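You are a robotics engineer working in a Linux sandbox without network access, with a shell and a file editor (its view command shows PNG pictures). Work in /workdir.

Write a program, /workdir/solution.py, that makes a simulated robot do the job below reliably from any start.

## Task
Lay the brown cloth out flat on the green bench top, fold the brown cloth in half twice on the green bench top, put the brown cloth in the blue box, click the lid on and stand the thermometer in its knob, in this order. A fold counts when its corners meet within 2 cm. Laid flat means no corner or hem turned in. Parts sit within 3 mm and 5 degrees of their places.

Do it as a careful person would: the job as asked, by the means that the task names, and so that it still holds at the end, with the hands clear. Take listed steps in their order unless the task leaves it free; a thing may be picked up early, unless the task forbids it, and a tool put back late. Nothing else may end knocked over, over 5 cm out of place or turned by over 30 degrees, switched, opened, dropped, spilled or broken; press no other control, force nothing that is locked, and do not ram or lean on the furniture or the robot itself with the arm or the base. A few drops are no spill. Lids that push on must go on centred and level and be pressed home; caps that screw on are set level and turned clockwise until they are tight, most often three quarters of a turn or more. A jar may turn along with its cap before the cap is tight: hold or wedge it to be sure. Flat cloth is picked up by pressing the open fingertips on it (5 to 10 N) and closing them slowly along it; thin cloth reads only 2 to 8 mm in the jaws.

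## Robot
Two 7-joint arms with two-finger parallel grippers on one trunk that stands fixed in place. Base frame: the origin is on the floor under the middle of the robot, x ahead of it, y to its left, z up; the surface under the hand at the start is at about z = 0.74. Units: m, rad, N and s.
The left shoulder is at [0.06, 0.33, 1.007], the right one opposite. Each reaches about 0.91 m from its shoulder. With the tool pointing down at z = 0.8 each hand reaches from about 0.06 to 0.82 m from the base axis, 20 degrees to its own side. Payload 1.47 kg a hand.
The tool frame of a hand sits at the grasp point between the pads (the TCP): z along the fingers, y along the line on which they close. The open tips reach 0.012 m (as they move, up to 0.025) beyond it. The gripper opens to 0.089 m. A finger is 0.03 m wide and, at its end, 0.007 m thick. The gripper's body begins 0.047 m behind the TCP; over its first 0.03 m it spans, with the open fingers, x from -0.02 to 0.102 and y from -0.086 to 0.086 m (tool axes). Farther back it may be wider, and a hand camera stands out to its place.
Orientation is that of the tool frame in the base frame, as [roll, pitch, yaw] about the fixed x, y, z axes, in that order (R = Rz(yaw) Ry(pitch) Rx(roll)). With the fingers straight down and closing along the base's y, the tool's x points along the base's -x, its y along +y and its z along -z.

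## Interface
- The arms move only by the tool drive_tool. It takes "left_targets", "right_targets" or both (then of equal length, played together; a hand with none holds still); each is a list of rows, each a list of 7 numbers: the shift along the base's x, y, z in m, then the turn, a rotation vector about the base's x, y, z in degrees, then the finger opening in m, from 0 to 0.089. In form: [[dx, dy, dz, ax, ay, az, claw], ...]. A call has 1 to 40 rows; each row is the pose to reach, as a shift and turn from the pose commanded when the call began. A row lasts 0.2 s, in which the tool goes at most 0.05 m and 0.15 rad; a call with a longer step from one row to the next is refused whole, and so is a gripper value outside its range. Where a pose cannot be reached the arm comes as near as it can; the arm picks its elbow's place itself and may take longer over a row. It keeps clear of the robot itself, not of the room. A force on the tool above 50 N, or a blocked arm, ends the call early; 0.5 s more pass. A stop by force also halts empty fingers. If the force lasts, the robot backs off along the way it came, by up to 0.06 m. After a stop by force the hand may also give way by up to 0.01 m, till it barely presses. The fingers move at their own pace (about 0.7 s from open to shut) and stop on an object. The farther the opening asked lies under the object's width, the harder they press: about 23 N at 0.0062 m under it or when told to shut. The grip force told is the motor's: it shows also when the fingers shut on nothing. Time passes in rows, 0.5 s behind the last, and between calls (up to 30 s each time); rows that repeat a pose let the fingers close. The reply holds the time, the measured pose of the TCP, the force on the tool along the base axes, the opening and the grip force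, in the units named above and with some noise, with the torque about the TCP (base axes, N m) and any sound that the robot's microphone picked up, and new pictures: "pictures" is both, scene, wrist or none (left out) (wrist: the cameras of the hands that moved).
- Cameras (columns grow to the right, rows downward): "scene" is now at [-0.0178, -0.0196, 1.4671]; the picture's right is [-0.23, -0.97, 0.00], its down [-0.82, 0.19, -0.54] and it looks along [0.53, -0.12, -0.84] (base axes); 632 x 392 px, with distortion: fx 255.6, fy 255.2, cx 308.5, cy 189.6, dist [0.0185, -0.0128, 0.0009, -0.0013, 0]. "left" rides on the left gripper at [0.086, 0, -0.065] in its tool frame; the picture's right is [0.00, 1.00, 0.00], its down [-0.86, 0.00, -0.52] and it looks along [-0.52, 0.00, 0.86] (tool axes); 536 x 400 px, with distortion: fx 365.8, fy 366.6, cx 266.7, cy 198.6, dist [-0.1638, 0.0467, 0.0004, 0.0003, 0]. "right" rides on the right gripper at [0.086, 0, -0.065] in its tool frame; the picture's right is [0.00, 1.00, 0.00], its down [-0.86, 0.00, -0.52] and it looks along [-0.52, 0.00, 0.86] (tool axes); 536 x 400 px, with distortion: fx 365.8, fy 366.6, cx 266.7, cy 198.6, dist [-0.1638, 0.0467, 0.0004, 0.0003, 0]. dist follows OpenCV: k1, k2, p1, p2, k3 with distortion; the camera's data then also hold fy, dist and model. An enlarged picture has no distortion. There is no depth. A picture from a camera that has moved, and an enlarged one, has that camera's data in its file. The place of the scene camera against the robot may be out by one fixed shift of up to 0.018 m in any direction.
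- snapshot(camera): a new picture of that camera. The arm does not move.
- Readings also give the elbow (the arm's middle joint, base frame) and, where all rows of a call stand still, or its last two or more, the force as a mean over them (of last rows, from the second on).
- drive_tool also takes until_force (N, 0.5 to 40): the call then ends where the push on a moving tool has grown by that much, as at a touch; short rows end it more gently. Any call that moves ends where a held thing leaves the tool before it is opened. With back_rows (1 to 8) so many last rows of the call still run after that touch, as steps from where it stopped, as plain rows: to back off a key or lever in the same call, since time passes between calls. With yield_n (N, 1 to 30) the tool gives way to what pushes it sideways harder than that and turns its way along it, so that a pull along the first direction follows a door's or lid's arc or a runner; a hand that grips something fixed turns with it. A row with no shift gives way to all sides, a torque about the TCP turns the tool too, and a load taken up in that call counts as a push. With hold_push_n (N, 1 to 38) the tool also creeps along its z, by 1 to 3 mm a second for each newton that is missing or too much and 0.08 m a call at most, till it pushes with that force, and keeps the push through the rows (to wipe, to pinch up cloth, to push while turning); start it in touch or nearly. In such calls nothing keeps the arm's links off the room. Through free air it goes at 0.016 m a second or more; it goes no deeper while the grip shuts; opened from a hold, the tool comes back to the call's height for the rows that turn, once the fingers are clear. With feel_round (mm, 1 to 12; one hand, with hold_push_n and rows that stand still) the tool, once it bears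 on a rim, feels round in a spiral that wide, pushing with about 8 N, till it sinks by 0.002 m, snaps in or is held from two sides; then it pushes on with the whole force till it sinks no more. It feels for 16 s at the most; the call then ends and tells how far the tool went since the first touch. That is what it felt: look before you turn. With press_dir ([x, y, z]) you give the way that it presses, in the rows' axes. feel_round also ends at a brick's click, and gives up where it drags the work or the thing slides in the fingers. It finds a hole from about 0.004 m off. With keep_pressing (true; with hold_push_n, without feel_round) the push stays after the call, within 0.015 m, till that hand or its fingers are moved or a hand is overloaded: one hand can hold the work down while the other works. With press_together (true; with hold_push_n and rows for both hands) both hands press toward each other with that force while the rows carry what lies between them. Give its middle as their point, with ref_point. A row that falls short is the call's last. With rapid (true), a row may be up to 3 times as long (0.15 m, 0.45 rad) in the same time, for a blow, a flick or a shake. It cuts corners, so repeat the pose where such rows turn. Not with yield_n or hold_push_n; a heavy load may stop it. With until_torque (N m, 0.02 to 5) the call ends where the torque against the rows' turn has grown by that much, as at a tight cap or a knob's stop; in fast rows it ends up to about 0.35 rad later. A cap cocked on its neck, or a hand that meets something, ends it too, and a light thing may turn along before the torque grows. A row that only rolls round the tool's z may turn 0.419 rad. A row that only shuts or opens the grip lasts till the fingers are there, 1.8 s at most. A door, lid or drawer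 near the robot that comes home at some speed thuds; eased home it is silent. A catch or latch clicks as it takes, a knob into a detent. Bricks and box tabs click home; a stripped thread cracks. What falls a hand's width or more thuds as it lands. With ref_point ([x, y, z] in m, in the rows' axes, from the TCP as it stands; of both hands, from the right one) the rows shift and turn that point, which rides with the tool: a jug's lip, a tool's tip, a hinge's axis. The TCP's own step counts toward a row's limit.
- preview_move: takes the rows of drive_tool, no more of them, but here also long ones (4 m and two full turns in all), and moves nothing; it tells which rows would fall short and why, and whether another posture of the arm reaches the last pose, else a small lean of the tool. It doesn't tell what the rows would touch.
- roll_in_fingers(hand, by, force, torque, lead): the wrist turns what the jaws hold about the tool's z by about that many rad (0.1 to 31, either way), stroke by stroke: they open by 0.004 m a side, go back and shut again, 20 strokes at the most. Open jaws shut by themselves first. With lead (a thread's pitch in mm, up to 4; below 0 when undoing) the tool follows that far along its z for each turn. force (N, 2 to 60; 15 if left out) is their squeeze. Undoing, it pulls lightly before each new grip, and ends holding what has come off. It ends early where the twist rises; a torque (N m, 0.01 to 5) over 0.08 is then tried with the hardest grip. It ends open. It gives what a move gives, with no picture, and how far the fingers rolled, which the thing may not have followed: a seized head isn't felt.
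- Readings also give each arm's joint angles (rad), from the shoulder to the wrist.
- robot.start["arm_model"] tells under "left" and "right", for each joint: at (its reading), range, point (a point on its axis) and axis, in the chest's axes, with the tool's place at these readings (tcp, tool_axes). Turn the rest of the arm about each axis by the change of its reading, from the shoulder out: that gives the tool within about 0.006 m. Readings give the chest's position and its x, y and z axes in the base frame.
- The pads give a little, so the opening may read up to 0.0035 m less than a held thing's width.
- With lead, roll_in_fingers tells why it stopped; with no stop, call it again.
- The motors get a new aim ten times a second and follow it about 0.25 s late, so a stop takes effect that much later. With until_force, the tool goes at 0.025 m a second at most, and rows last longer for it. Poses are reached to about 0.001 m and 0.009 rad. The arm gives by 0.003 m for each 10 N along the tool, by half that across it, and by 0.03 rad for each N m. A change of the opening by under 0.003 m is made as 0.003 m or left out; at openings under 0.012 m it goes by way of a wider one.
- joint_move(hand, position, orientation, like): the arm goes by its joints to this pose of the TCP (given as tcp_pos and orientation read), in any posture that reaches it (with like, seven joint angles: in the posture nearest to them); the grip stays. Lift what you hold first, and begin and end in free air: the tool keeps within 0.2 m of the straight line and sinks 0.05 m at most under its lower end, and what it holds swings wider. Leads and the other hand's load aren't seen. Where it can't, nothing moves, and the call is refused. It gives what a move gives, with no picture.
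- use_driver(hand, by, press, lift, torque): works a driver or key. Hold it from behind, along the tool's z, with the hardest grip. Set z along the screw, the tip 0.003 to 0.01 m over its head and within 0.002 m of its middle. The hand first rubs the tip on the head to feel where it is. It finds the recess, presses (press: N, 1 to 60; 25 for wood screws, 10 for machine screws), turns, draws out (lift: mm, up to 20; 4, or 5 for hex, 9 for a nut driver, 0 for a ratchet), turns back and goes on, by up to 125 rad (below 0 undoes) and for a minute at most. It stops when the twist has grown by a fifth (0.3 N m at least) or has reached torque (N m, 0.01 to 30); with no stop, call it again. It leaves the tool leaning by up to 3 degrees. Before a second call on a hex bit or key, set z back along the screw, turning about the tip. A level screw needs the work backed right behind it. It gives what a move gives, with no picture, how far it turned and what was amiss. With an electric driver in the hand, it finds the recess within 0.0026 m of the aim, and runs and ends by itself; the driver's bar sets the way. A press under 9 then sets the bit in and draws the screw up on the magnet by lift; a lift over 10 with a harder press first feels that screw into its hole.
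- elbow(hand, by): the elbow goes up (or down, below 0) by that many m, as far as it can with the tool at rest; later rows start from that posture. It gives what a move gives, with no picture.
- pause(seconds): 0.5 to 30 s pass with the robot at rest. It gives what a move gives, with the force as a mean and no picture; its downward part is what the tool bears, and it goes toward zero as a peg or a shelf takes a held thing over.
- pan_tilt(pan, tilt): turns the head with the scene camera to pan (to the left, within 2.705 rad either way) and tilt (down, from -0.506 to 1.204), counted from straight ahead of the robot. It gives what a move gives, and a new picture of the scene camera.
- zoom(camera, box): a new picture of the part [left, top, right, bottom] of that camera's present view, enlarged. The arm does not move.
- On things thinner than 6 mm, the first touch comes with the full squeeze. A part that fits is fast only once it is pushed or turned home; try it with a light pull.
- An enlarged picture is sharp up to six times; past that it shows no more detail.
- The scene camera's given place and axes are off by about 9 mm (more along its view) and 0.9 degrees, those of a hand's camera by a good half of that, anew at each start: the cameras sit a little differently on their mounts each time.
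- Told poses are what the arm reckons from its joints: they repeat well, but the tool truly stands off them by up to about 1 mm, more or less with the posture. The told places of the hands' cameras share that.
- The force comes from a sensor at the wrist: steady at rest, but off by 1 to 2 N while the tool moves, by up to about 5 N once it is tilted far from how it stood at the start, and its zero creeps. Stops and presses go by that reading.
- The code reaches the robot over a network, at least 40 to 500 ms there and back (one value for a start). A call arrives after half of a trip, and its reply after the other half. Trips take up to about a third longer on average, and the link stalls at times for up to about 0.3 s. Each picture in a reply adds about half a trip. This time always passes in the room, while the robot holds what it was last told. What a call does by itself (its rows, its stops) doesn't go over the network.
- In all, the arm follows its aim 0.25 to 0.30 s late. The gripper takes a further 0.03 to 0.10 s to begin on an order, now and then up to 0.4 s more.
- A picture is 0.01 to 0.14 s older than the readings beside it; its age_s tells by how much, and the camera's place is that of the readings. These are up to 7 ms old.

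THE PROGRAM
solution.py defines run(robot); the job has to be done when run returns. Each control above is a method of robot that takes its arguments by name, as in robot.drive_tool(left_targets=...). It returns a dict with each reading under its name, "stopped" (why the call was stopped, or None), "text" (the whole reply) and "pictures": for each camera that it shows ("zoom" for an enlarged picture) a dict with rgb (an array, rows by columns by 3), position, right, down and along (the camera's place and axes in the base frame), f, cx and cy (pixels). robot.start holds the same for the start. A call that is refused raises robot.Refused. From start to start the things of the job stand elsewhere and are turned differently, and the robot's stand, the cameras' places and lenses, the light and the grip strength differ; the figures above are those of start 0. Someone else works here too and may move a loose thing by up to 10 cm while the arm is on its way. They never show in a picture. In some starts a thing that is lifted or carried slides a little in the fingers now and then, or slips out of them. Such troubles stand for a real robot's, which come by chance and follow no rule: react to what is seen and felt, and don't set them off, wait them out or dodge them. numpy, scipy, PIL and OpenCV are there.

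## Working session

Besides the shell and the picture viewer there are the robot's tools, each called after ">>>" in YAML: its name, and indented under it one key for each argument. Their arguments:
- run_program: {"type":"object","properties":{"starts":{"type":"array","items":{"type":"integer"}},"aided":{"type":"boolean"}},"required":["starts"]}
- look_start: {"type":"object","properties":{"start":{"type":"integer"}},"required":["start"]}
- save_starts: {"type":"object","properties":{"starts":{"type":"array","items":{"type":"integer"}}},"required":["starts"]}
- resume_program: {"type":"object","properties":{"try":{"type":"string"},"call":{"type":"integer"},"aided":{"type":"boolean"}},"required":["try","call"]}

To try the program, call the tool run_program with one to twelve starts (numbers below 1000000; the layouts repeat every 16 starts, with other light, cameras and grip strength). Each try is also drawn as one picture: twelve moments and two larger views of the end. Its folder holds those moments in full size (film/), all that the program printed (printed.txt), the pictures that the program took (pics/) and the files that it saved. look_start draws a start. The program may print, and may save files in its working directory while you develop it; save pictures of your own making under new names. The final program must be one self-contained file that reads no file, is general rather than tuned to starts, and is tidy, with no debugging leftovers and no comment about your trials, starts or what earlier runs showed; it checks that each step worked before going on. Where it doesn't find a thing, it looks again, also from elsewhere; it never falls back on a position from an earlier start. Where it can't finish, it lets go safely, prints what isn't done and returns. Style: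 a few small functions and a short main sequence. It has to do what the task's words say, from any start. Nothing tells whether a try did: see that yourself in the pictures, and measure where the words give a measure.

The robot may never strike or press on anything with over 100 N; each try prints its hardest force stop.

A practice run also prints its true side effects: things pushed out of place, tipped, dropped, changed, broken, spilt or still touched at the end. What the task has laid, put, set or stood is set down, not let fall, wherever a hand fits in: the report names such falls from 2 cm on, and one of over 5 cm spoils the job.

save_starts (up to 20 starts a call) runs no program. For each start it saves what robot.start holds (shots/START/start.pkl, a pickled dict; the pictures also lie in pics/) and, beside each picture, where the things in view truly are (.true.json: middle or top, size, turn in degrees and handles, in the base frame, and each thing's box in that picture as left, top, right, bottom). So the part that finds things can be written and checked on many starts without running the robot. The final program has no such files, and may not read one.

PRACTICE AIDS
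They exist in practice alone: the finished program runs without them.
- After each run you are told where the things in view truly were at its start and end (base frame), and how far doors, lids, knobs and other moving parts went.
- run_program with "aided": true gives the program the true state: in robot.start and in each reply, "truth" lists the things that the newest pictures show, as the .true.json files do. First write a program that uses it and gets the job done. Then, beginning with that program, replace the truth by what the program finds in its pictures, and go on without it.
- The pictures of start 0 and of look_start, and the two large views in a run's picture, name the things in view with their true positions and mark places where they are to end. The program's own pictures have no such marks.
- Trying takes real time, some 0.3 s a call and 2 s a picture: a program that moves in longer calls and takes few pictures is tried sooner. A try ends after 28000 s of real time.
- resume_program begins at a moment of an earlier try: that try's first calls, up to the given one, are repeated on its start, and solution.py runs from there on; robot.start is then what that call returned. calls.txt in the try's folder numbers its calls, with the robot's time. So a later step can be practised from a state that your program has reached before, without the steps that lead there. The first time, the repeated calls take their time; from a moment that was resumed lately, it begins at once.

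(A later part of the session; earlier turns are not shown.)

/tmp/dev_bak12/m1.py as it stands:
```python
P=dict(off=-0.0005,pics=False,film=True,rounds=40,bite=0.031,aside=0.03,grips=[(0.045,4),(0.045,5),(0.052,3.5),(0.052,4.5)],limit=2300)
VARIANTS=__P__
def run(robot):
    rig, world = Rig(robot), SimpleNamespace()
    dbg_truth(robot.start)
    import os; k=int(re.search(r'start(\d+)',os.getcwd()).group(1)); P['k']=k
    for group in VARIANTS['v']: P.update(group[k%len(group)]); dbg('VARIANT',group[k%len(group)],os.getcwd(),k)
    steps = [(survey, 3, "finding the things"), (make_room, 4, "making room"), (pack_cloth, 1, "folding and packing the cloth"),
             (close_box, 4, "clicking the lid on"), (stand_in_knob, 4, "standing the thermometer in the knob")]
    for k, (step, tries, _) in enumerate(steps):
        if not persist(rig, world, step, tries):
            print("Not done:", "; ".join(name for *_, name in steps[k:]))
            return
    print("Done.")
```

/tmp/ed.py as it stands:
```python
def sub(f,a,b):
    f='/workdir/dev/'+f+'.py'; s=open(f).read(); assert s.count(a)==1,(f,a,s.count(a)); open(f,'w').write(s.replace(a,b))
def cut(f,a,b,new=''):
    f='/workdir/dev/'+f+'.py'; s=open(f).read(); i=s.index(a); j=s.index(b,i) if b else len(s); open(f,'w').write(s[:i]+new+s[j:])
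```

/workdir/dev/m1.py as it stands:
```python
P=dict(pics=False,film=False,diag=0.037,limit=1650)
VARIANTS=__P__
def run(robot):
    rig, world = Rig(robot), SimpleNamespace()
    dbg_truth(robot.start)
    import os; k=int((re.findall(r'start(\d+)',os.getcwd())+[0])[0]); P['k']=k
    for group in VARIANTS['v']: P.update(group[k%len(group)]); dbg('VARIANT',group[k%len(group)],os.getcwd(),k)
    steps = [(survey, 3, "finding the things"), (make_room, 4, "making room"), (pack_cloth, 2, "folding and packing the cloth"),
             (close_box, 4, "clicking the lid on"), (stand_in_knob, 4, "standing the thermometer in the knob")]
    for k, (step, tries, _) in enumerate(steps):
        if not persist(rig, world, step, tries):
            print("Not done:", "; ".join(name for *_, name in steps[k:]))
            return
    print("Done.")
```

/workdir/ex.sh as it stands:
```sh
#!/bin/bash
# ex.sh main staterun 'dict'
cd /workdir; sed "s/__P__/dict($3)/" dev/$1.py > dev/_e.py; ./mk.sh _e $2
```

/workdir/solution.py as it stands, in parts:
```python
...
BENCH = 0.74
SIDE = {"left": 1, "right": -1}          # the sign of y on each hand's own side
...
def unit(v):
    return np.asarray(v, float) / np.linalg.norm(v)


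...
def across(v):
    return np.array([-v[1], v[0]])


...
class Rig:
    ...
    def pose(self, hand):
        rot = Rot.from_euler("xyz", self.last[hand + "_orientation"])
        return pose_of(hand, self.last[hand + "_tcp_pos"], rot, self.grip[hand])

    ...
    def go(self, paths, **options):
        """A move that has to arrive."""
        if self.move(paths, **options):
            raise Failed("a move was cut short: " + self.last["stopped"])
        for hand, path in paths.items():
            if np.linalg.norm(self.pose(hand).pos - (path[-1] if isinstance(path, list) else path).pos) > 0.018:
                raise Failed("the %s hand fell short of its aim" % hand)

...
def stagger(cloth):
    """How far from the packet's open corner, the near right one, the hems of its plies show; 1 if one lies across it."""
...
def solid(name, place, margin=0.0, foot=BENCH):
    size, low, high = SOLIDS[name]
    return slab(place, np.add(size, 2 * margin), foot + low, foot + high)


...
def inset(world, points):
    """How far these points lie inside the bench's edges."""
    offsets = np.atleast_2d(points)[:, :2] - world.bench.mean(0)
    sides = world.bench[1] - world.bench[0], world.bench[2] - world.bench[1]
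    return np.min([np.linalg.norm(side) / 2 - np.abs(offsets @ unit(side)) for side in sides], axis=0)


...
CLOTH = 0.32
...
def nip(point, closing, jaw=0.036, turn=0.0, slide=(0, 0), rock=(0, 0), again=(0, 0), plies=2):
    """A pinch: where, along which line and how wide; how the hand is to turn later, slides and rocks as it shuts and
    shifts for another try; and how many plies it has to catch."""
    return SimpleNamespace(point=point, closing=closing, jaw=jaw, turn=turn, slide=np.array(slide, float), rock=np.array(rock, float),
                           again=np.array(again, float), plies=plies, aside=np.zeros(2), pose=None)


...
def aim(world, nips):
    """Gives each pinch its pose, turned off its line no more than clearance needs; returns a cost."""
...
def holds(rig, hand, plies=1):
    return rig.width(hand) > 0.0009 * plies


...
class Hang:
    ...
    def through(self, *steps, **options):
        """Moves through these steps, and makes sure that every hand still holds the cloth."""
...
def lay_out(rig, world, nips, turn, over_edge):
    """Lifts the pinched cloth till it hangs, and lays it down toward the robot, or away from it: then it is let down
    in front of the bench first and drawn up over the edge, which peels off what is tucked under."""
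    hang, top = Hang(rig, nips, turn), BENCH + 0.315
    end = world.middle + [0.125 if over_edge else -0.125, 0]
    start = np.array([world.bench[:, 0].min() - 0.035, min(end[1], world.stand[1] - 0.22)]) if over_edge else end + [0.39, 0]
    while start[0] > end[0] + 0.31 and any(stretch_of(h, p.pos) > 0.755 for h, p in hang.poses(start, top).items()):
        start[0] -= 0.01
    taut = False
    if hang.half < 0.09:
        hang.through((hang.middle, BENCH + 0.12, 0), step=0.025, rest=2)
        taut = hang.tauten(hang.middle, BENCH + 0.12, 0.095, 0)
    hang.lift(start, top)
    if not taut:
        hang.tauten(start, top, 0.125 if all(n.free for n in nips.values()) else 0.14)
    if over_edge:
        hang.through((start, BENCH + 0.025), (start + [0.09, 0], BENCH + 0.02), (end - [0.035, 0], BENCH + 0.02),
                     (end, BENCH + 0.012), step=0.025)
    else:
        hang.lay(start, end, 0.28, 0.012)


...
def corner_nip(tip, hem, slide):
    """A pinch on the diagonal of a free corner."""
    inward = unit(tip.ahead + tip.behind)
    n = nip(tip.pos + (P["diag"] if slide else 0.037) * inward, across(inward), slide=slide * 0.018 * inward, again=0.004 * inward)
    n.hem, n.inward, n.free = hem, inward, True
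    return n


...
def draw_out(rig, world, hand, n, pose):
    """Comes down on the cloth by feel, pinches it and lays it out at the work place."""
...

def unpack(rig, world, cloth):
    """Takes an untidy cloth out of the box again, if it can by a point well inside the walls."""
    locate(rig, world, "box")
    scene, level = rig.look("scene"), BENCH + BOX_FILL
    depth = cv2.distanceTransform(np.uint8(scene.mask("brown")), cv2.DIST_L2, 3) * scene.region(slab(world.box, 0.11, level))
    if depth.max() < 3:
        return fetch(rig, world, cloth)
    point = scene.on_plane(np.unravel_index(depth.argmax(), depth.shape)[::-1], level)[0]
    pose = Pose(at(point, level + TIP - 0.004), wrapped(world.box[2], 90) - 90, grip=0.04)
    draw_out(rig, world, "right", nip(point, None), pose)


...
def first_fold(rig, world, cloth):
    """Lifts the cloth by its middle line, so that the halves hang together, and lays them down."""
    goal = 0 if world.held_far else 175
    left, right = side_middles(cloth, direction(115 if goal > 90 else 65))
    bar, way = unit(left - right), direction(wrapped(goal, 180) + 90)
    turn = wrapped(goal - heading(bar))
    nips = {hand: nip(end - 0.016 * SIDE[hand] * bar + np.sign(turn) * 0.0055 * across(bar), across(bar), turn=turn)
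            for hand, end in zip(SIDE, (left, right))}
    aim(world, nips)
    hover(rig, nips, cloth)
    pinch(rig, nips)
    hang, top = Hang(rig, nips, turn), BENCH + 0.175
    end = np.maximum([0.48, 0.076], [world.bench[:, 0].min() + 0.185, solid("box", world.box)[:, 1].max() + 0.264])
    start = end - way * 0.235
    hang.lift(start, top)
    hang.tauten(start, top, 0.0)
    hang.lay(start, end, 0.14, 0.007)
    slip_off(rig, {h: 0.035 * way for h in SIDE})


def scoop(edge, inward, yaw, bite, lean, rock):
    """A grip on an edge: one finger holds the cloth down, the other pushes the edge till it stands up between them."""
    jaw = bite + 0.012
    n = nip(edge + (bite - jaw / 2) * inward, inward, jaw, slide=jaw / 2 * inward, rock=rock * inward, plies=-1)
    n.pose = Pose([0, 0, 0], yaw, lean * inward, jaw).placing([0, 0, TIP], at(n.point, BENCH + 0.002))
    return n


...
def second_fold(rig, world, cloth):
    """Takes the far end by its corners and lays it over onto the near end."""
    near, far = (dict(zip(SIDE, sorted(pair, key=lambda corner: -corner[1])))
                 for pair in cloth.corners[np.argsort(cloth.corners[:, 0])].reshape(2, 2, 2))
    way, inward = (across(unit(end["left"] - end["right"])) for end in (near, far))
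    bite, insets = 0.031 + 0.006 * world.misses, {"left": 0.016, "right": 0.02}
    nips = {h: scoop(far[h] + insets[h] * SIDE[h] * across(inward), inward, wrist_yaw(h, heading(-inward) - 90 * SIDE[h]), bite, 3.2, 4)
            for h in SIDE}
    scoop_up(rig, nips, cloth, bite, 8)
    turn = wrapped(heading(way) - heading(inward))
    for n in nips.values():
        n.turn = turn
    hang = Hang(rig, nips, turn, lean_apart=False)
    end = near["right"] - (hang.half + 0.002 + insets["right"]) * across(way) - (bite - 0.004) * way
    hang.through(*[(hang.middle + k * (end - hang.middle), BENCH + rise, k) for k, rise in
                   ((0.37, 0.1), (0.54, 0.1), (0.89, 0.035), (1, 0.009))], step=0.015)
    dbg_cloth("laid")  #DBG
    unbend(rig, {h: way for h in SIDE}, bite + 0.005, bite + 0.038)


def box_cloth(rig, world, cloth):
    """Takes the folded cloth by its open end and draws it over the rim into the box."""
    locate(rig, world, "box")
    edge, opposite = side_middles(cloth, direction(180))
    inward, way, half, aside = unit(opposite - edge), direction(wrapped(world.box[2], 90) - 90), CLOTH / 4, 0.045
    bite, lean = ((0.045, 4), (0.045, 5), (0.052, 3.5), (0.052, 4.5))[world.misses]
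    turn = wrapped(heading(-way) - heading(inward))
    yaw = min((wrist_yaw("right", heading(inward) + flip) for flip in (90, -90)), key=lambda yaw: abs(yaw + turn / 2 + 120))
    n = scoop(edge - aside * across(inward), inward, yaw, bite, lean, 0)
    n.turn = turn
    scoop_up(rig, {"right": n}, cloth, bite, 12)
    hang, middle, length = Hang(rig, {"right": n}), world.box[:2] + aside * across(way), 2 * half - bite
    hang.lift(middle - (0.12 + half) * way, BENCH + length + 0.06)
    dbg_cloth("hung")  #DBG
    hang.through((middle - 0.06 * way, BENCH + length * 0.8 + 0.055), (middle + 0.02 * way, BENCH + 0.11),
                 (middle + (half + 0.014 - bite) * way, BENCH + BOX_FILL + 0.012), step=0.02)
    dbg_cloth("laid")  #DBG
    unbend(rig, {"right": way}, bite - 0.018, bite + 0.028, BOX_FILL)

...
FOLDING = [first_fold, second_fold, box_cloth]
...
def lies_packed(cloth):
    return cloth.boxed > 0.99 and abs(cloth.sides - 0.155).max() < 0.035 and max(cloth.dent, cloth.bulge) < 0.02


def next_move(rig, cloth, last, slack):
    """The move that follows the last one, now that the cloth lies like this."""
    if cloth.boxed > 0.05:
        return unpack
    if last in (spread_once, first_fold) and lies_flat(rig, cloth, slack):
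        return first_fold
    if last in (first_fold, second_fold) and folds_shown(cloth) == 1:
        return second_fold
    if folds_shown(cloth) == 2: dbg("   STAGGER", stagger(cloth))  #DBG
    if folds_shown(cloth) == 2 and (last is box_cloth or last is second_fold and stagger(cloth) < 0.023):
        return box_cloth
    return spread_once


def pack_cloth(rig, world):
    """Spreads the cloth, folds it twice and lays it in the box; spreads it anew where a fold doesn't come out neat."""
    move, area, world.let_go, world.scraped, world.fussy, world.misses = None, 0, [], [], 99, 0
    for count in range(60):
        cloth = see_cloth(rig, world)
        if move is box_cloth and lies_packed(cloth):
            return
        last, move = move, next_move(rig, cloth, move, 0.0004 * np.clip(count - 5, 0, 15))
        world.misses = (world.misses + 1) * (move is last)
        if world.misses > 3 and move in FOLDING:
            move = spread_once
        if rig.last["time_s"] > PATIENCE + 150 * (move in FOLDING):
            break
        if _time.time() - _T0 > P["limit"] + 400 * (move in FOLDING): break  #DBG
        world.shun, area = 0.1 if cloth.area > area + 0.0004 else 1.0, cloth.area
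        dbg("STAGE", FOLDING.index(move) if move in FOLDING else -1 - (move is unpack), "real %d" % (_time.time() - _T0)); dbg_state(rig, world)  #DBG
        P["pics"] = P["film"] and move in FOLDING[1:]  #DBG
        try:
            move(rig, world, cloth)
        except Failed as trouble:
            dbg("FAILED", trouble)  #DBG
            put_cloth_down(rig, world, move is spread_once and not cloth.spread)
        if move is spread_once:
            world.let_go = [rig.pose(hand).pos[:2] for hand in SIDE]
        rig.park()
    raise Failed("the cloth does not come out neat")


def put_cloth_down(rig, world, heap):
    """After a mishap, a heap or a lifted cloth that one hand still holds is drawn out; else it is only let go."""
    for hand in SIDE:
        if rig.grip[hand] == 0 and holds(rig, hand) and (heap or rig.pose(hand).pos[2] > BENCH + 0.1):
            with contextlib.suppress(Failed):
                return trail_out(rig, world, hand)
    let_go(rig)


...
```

```bash
cd /workdir; cat > /tmp/e2.py <<'E'
exec(open('/tmp/ed.py').read())
sub('cloth','''    n = nip(tip.pos + (P["diag"] if slide else 0.037) * inward, across(inward), slide=slide * 0.018 * inward, again=0.004 * inward)''',
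'''    n = nip(tip.pos + (P["diag"] + 0.003 * (not slide)) * inward, across(inward), P["jaw"], slide=slide * P["jaw"] / 2 * inward, again=0.005 * inward)''')
sub('cloth','''        hang.through((start, BENCH + 0.025), (start''','''        hang.through((start, BENCH + 0.025 + 2.2 * max(0, 0.21 - start[0])), (start''')
sub('cloth','''def unpack(rig''','''def unfold(rig, world, cloth):
    """Takes an untidy packet by its top ply, near the open corner, so that it falls open."""
    corner = min(cloth.corners, key=sum)
    inward = unit(cloth.middle - corner)
    n = nip(corner + 0.04 * inward, across(inward), again=0.008 * inward)
    aim(world, {"right": n})
    draw_out(rig, world, "right", n, n.pose)


def unpack(rig''')
sub('fold','''    end = np.maximum([0.48, 0.076], [world.bench[:, 0].min() + 0.185, solid("box", world.box)[:, 1].max() + 0.264])''',
'''    end = np.array([np.clip(world.bench[:, 0].min() + 0.205, 0.48, 0.535), max(0.076, solid("box", world.box)[:, 1].max() + 0.264)])''')
sub('fold','''def scoop(edge, inward, yaw, bite, lean, rock):''','''def scoop(world, edge, inward, yaw, bite, lean, rock):''')
sub('fold','''    jaw = bite + 0.012
''','''    jaw = bite + np.clip(inset(world, edge)[0] - 0.012, 0.003, 0.012)
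''')
sub('fold','scoop(far[h]','scoop(world, far[h]')
sub('fold','scoop(edge - aside','scoop(world, edge - aside')
sub('fold','CLOTH / 4, 0.045','CLOTH / 4, 0.037')
sub('job','''    return cloth.boxed > 0.99 and abs(cloth.sides - 0.155).max() < 0.035 and max(cloth.dent, cloth.bulge) < 0.02''',
'''    return cloth.boxed > 0.99 and cloth.area > 0.2 * CLOTH ** 2 and cloth.sides.max() < 0.195 and cloth.dent < 0.02''')
sub('job','''stagger(cloth) < 0.023):
        return box_cloth
    return spread_once''','''stagger(cloth) < 0.025):
        return box_cloth
    return unfold if last in (second_fold, box_cloth) and cloth.area < 0.33 * CLOTH ** 2 else spread_once''')
sub('job','''    if last in (spread_once, first_fold) and lies_flat''','''    if P.get("nofold"): return spread_once  #DBG
    if last in (spread_once, first_fold) and lies_flat''')
sub('job','''        if world.misses > 3 and move in FOLDING:
            move = spread_once''','''        if world.misses > 3 and move in FOLDING:
            move = unfold if move is box_cloth else spread_once''')
sub('job','''    """After a mishap, a heap or a lifted cloth that one hand still holds is drawn out; else it is only let go."""
    for hand in SIDE:
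        if rig.grip[hand] == 0 and holds(rig, hand) and (heap or rig.pose(hand).pos[2] > BENCH + 0.1):''',
'''    """After a mishap, a heap or a cloth that is held high or near the bench's edge is drawn out; else it is only let go."""
    for hand in SIDE:
        pos = rig.pose(hand).pos
        if rig.grip[hand] == 0 and holds(rig, hand) and (heap or pos[2] > BENCH + 0.1 or inset(world, pos)[0] < 0.015):''')
E
python3 /tmp/e2.py; sed -i '1s/.*/P=dict(pics=False,film=False,diag=0.026,jaw=0.036,limit=730,nofold=True)/' dev/m1.py; ./ex.sh m1 "" "v=[[dict(),dict(diag=0.021,jaw=0.03)]]"; python3 /tmp/undef.py solution.py
```

```text
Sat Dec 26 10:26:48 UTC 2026
undefined set()
unused ['dbg_resume', '__init__', '__init__', '__init__', '__init__']
```

>>> run_program:
  starts: [49,50,51,52,53,54,55,56,57,58,60,61]
  aided: true

```text
start 49: the program ran to its end; ended at 226 s after 103 calls; force stops 0; side effects: none; picture: runs/056_start49/film.png
truly, at the start (base frame, m): brown cloth middle [0.533, 0.068, 0.755], its own corners [[0.577, 0.116, 0.741], [0.644, 0.084, 0.744], [0.451, -0.044, 0.741], [0.462, 0.175, 0.742]], 37% lying open; green bench top top [0.65, 0.05, 0.74], turned -90.0 degrees; blue box top [0.52, -0.275, 0.798], turned -90.0 degrees; thermometer middle [0.434, 0.282, 0.76], turned -84.0 degrees; white lid middle [0.706, 0.415, 0.76], turned -58.0 degrees; blue box middle [0.52, -0.275, 0.791], turned -90.0 degrees; thermometer stand middle [0.386, 0.375, 0.758], turned -94.0 degrees
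truly, at the end (base frame, m): brown cloth middle [0.56, 0.118, 0.745], its own corners [[0.603, -0.071, 0.746], [0.411, 0.109, 0.741], [0.567, 0.292, 0.753], [0.427, 0.142, 0.744]], 45% lying open; green bench top top [0.65, 0.05, 0.74], turned -90.0 degrees; blue box top [0.52, -0.275, 0.798], turned -90.0 degrees; thermometer middle [0.496, 0.383, 0.76], turned -165.0 degrees; white lid middle [0.708, 0.456, 0.76], turned -90.0 degrees; thermometer stand middle [0.386, 0.375, 0.758], turned -94.0 degrees; blue box middle [0.52, -0.275, 0.791], turned -90.0 degrees
Trouble: the cloth does not come out neat
Trouble: the cloth does not come out neat
Not done: folding and packing the cloth; clicking the lid on; standing the thermometer in the knob

start 50: the program ran to its end; ended at 232 s after 119 calls; force stops 0; side effects: none; picture: runs/056_start50/film.png
truly, at the start (base frame, m): brown cloth middle [0.513, -0.011, 0.757], its own corners [[0.579, 0.024, 0.741], [0.617, -0.043, 0.747], [0.4, -0.076, 0.741], [0.486, 0.124, 0.741]], 35% lying open; green bench top top [0.7, 0.05, 0.74], turned -90.0 degrees; blue box top [0.57, -0.275, 0.798], turned -90.0 degrees; thermometer middle [0.541, 0.241, 0.76], turned -147.0 degrees; white lid middle [0.756, 0.336, 0.76], turned 8.0 degrees; blue box middle [0.57, -0.275, 0.791], turned -90.0 degrees; thermometer stand middle [0.43, 0.375, 0.758], turned -90.0 degrees
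truly, at the end (base frame, m): brown cloth middle [0.539, 0.074, 0.743], its own corners [[0.697, 0.232, 0.746], [0.694, -0.045, 0.741], [0.392, 0.016, 0.741], [0.375, 0.223, 0.743]], 84% lying open; green bench top top [0.7, 0.05, 0.74], turned -90.0 degrees; blue box top [0.57, -0.275, 0.798], turned -90.0 degrees; thermometer middle [0.543, 0.381, 0.76], turned 134.0 degrees; white lid middle [0.737, 0.438, 0.76], turned 0.0 degrees; thermometer stand middle [0.43, 0.375, 0.758], turned -90.0 degrees; blue box middle [0.57, -0.275, 0.791], turned -90.0 degrees
Trouble: the cloth does not come out neat
Trouble: the cloth does not come out neat
Not done: folding and packing the cloth; clicking the lid on; standing the thermometer in the knob

start 51: the program ran to its end; ended at 223 s after 106 calls; force stops 0; side effects: none; picture: runs/056_start51/film.png
truly, at the start (base frame, m): brown cloth middle [0.485, 0.02, 0.756], its own corners [[0.538, 0.059, 0.741], [0.59, 0.013, 0.741], [0.404, -0.063, 0.741], [0.453, 0.128, 0.742]], 29% lying open; green bench top top [0.65, 0.05, 0.74], turned -90.0 degrees; blue box top [0.52, -0.275, 0.798], turned -90.0 degrees; thermometer middle [0.421, 0.217, 0.76], turned 108.0 degrees; white lid middle [0.706, 0.322, 0.76], turned 110.0 degrees; blue box middle [0.52, -0.275, 0.791], turned -90.0 degrees; thermometer stand middle [0.38, 0.375, 0.758], turned -90.0 degrees
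truly, at the end (base frame, m): brown cloth middle [0.502, 0.075, 0.742], its own corners [[0.597, 0.167, 0.741], [0.675, -0.043, 0.741], [0.394, -0.117, 0.741], [0.311, 0.19, 0.741]], 90% lying open; green bench top top [0.65, 0.05, 0.74], turned -90.0 degrees; blue box top [0.52, -0.275, 0.798], turned -90.0 degrees; thermometer middle [0.481, 0.376, 0.76], turned 27.0 degrees; white lid middle [0.708, 0.442, 0.76], turned 90.0 degrees; thermometer stand middle [0.38, 0.375, 0.758], turned -90.0 degrees; blue box middle [0.52, -0.275, 0.791], turned -90.0 degrees
Trouble: the cloth does not come out neat
Trouble: the cloth does not come out neat
Not done: folding and packing the cloth; clicking the lid on; standing the thermometer in the knob

start 52: the program ran to its end; ended at 212 s after 112 calls; force stops 0; side effects: none; picture: runs/056_start52/film.png
truly, at the start (base frame, m): brown cloth middle [0.487, -0.035, 0.757], its own corners [[0.529, 0.016, 0.741], [0.589, -0.032, 0.741], [0.406, -0.157, 0.742], [0.424, 0.081, 0.742]], 33% lying open; green bench top top [0.6, 0.0, 0.74], turned -90.0 degrees; blue box top [0.47, -0.325, 0.798], turned -90.0 degrees; thermometer middle [0.303, 0.284, 0.768], turned 79.0 degrees; white lid middle [0.588, 0.375, 0.76], turned 116.0 degrees; blue box middle [0.47, -0.325, 0.791], turned -90.0 degrees; thermometer stand middle [0.324, 0.321, 0.758], turned -111.0 degrees
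truly, at the end (base frame, m): brown cloth middle [0.478, 0.036, 0.742], its own corners [[0.323, 0.201, 0.744], [0.583, 0.196, 0.741], [0.583, -0.127, 0.741], [0.322, -0.12, 0.741]], 89% lying open; green bench top top [0.6, 0.0, 0.74], turned -90.0 degrees; blue box top [0.47, -0.325, 0.798], turned -90.0 degrees; thermometer middle [0.303, 0.284, 0.768], turned 79.0 degrees; white lid middle [0.66, 0.389, 0.76], turned 90.0 degrees; blue box middle [0.47, -0.325, 0.791], turned -90.0 degrees; thermometer stand middle [0.324, 0.321, 0.758], turned -111.0 degrees
Trouble: the knob is not where it was looked for
Trouble: the cloth does not come out neat
Trouble: the cloth does not come out neat
Not done: folding and packing the cloth; clicking the lid on; standing the thermometer in the knob

start 53: the program ran to its end; ended at 203 s after 111 calls; force stops 0; side effects: none; picture: runs/056_start53/film.png
truly, at the start (base frame, m): brown cloth middle [0.443, -0.038, 0.755], its own corners [[0.5, 0.003, 0.741], [0.547, -0.057, 0.749], [0.336, -0.086, 0.741], [0.395, 0.085, 0.742]], 30% lying open; green bench top top [0.6, 0.0, 0.74], turned -90.0 degrees; blue box top [0.47, -0.325, 0.798], turned -90.0 degrees; thermometer middle [0.325, 0.114, 0.76], turned 130.0 degrees; white lid middle [0.54, 0.387, 0.76], turned 111.0 degrees; blue box middle [0.47, -0.325, 0.791], turned -90.0 degrees; thermometer stand middle [0.309, 0.218, 0.758], turned -95.0 degrees
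truly, at the end (base frame, m): brown cloth middle [0.53, 0.019, 0.743], its own corners [[0.603, -0.057, 0.741], [0.357, -0.091, 0.742], [0.388, 0.178, 0.754], [0.706, 0.153, 0.745]], 84% lying open; green bench top top [0.6, 0.0, 0.74], turned -90.0 degrees; blue box top [0.47, -0.325, 0.798], turned -90.0 degrees; thermometer middle [0.326, 0.333, 0.76], turned 47.0 degrees; white lid middle [0.541, 0.387, 0.76], turned 90.0 degrees; blue box middle [0.47, -0.325, 0.791], turned -90.0 degrees; thermometer stand middle [0.309, 0.218, 0.758], turned -95.0 degrees
Trouble: the cloth does not come out neat
Trouble: the cloth does not come out neat
Not done: folding and packing the cloth; clicking the lid on; standing the thermometer in the knob

start 54: the program ran to its end; ended at 210 s after 111 calls; force stops 0; side effects: none; picture: runs/056_start54/film.png
truly, at the start (base frame, m): brown cloth middle [0.515, 0.082, 0.756], its own corners [[0.569, 0.121, 0.741], [0.618, 0.088, 0.752], [0.45, -0.022, 0.741], [0.506, 0.191, 0.742]], 33% lying open; green bench top top [0.65, 0.05, 0.74], turned -90.0 degrees; blue box top [0.52, -0.275, 0.798], turned -90.0 degrees; thermometer middle [0.492, 0.308, 0.76], turned 58.0 degrees; white lid middle [0.773, 0.264, 0.76], turned -107.0 degrees; blue box middle [0.52, -0.275, 0.791], turned -90.0 degrees; thermometer stand middle [0.38, 0.375, 0.758], turned -90.0 degrees
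truly, at the end (base frame, m): brown cloth middle [0.512, 0.081, 0.743], its own corners [[0.619, 0.254, 0.753], [0.689, -0.052, 0.741], [0.379, -0.095, 0.741], [0.337, 0.156, 0.741]], 86% lying open; green bench top top [0.65, 0.05, 0.74], turned -90.0 degrees; blue box top [0.52, -0.275, 0.798], turned -90.0 degrees; thermometer middle [0.492, 0.308, 0.76], turned 58.0 degrees; white lid middle [0.733, 0.443, 0.76], turned -107.0 degrees; thermometer stand middle [0.38, 0.375, 0.758], turned -90.0 degrees; blue box middle [0.52, -0.275, 0.791], turned -90.0 degrees
Trouble: the cloth does not come out neat
Trouble: the cloth does not come out neat
Not done: folding and packing the cloth; clicking the lid on; standing the thermometer in the knob

start 55: the program ran to its end; ended at 204 s after 111 calls; force stops 0; side effects: none; picture: runs/056_start55/film.png
truly, at the start (base frame, m): brown cloth middle [0.442, 0.07, 0.758], its own corners [[0.457, 0.14, 0.741], [0.532, 0.1, 0.741], [0.34, -0.013, 0.741], [0.354, 0.171, 0.742]], 31% lying open; green bench top top [0.6, 0.05, 0.74], turned -90.0 degrees; blue box top [0.47, -0.275, 0.798], turned -90.0 degrees; thermometer middle [0.291, 0.289, 0.76], turned -15.0 degrees; white lid middle [0.652, 0.374, 0.76], turned 45.0 degrees; blue box middle [0.47, -0.275, 0.791], turned -90.0 degrees; thermometer stand middle [0.341, 0.375, 0.758], turned -81.0 degrees
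truly, at the end (base frame, m): brown cloth middle [0.471, 0.084, 0.741], its own corners [[0.638, -0.069, 0.749], [0.323, -0.082, 0.743], [0.308, 0.24, 0.745], [0.623, 0.251, 0.746]], 96% lying open; green bench top top [0.6, 0.05, 0.74], turned -90.0 degrees; blue box top [0.47, -0.275, 0.798], turned -90.0 degrees; thermometer middle [0.311, 0.49, 0.76], turned -115.0 degrees; white lid middle [0.652, 0.435, 0.76], turned 90.0 degrees; thermometer stand middle [0.341, 0.375, 0.758], turned -81.0 degrees; blue box middle [0.47, -0.275, 0.791], turned -90.0 degrees
Trouble: the cloth does not come out neat
Trouble: the cloth does not come out neat
Not done: folding and packing the cloth; clicking the lid on; standing the thermometer in the knob

start 56: the program ran to its end; ended at 223 s after 104 calls; force stops 0; side effects: none; picture: runs/056_start56/film.png
truly, at the start (base frame, m): brown cloth middle [0.397, 0.034, 0.757], its own corners [[0.457, 0.062, 0.741], [0.497, -0.005, 0.743], [0.279, 0.01, 0.741], [0.369, 0.16, 0.742]], 31% lying open; green bench top top [0.55, 0.05, 0.74], turned -90.0 degrees; blue box top [0.42, -0.275, 0.798], turned -90.0 degrees; thermometer middle [0.298, 0.465, 0.76], turned 0.0 degrees; white lid middle [0.584, 0.379, 0.76], turned -17.0 degrees; blue box middle [0.42, -0.275, 0.791], turned -90.0 degrees; thermometer stand middle [0.28, 0.375, 0.758], turned -90.0 degrees
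truly, at the end (base frame, m): brown cloth middle [0.47, 0.074, 0.741], its own corners [[0.625, 0.242, 0.743], [0.64, -0.082, 0.743], [0.324, -0.095, 0.749], [0.304, 0.229, 0.742]], 99% lying open; green bench top top [0.55, 0.05, 0.74], turned -90.0 degrees; blue box top [0.42, -0.275, 0.798], turned -90.0 degrees; thermometer middle [0.298, 0.465, 0.76], turned 0.0 degrees; white lid middle [0.586, 0.439, 0.76], turned 0.0 degrees; thermometer stand middle [0.28, 0.375, 0.758], turned -90.0 degrees; blue box middle [0.42, -0.275, 0.791], turned -90.0 degrees
Trouble: the cloth does not come out neat
Trouble: the cloth does not come out neat
Not done: folding and packing the cloth; clicking the lid on; standing the thermometer in the knob

start 57: the program ran to its end; ended at 193 s after 91 calls; force stops 0; side effects: none; picture: runs/056_start57/film.png
truly, at the start (base frame, m): brown cloth middle [0.428, 0.004, 0.756], its own corners [[0.463, 0.061, 0.741], [0.537, 0.034, 0.744], [0.334, -0.088, 0.743], [0.336, 0.098, 0.742]], 32% lying open; green bench top top [0.6, 0.05, 0.74], turned -90.0 degrees; blue box top [0.47, -0.275, 0.798], turned -90.0 degrees; thermometer middle [0.362, 0.386, 0.768], turned -112.0 degrees; white lid middle [0.626, 0.288, 0.76], turned 164.0 degrees; blue box middle [0.47, -0.275, 0.791], turned -90.0 degrees; thermometer stand middle [0.372, 0.415, 0.758], turned -94.0 degrees
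truly, at the end (base frame, m): brown cloth middle [0.463, 0.101, 0.741], its own corners [[0.611, -0.076, 0.744], [0.294, -0.043, 0.741], [0.319, 0.277, 0.741], [0.633, 0.247, 0.745]], 98% lying open; green bench top top [0.6, 0.05, 0.74], turned -90.0 degrees; blue box top [0.47, -0.275, 0.798], turned -90.0 degrees; thermometer middle [0.362, 0.386, 0.768], turned -112.0 degrees; white lid middle [0.687, 0.449, 0.76], turned 164.0 degrees; thermometer stand middle [0.372, 0.415, 0.758], turned -94.0 degrees; blue box middle [0.47, -0.275, 0.791], turned -90.0 degrees
Trouble: the cloth does not come out neat
Trouble: the cloth does not come out neat
Not done: folding and packing the cloth; clicking the lid on; standing the thermometer in the knob

start 58: the program ran to its end; ended at 190 s after 101 calls; force stops 0; side effects: none; picture: runs/056_start58/film.png
truly, at the start (base frame, m): brown cloth middle [0.505, 0.051, 0.755], its own corners [[0.572, 0.099, 0.743], [0.612, 0.021, 0.743], [0.38, -0.008, 0.744], [0.436, 0.173, 0.742]], 33% lying open; green bench top top [0.65, 0.05, 0.74], turned -90.0 degrees; blue box top [0.52, -0.275, 0.798], turned -90.0 degrees; thermometer middle [0.445, 0.469, 0.76], turned -170.0 degrees; white lid middle [0.701, 0.223, 0.76], turned 80.0 degrees; blue box middle [0.52, -0.275, 0.791], turned -90.0 degrees; thermometer stand middle [0.38, 0.375, 0.758], turned -90.0 degrees
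truly, at the end (base frame, m): brown cloth middle [0.491, 0.081, 0.742], its own corners [[0.34, -0.088, 0.741], [0.329, 0.232, 0.742], [0.65, 0.246, 0.742], [0.648, -0.066, 0.743]], 95% lying open; green bench top top [0.65, 0.05, 0.74], turned -90.0 degrees; blue box top [0.52, -0.275, 0.798], turned -90.0 degrees; thermometer middle [0.445, 0.469, 0.76], turned -170.0 degrees; white lid middle [0.699, 0.444, 0.76], turned 80.0 degrees; thermometer stand middle [0.38, 0.375, 0.758], turned -90.0 degrees; blue box middle [0.52, -0.275, 0.791], turned -90.0 degrees
Trouble: the cloth does not come out neat
Trouble: the cloth does not come out neat
Not done: folding and packing the cloth; clicking the lid on; standing the thermometer in the knob

start 60: the program ran to its end; ended at 195 s after 98 calls; force stops 0; side effects: none; picture: runs/056_start60/film.png
truly, at the start (base frame, m): brown cloth middle [0.55, 0.034, 0.756], its own corners [[0.599, 0.068, 0.741], [0.645, 0.004, 0.741], [0.436, -0.078, 0.743], [0.498, 0.145, 0.742]], 32% lying open; green bench top top [0.7, 0.05, 0.74], turned -90.0 degrees; blue box top [0.57, -0.275, 0.798], turned -90.0 degrees; thermometer middle [0.478, 0.463, 0.76], turned 168.0 degrees; white lid middle [0.755, 0.235, 0.76], turned -170.0 degrees; blue box middle [0.57, -0.275, 0.791], turned -90.0 degrees; thermometer stand middle [0.43, 0.375, 0.758], turned -90.0 degrees
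truly, at the end (base frame, m): brown cloth middle [0.554, 0.094, 0.742], its own corners [[0.402, 0.26, 0.743], [0.658, 0.188, 0.746], [0.661, -0.071, 0.741], [0.397, -0.062, 0.741]], 86% lying open; green bench top top [0.7, 0.05, 0.74], turned -90.0 degrees; blue box top [0.57, -0.275, 0.798], turned -90.0 degrees; thermometer middle [0.478, 0.463, 0.76], turned 168.0 degrees; white lid middle [0.735, 0.455, 0.76], turned -169.0 degrees; thermometer stand middle [0.43, 0.375, 0.758], turned -90.0 degrees; blue box middle [0.57, -0.275, 0.791], turned -90.0 degrees
Trouble: the cloth does not come out neat
Trouble: the cloth does not come out neat
Not done: folding and packing the cloth; clicking the lid on; standing the thermometer in the knob

start 61: the program ran to its end; ended at 249 s after 137 calls; force stops 0; side effects: none; picture: runs/056_start61/film.png
truly, at the start (base frame, m): brown cloth middle [0.411, 0.014, 0.757], its own corners [[0.463, 0.066, 0.741], [0.521, 0.007, 0.744], [0.296, -0.057, 0.741], [0.404, 0.133, 0.742]], 33% lying open; green bench top top [0.55, 0.0, 0.74], turned -90.0 degrees; blue box top [0.42, -0.325, 0.798], turned -90.0 degrees; thermometer middle [0.254, 0.176, 0.76], turned -153.0 degrees; white lid middle [0.499, 0.33, 0.76], turned -118.0 degrees; blue box middle [0.42, -0.325, 0.791], turned -90.0 degrees; thermometer stand middle [0.28, 0.325, 0.758], turned -90.0 degrees
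truly, at the end (base frame, m): brown cloth middle [0.458, 0.032, 0.742], its own corners [[0.307, -0.082, 0.741], [0.294, 0.184, 0.741], [0.615, 0.193, 0.746], [0.622, -0.119, 0.741]], 90% lying open; green bench top top [0.55, 0.0, 0.74], turned -90.0 degrees; blue box top [0.42, -0.325, 0.798], turned -90.0 degrees; thermometer middle [0.294, 0.434, 0.76], turned 132.0 degrees; white lid middle [0.498, 0.388, 0.76], turned -90.0 degrees; blue box middle [0.42, -0.325, 0.791], turned -90.0 degrees; thermometer stand middle [0.28, 0.325, 0.758], turned -90.0 degrees
Trouble: the cloth does not come out neat
Trouble: the cloth does not come out neat
Not done: folding and packing the cloth; clicking the lid on; standing the thermometer in the knob
```

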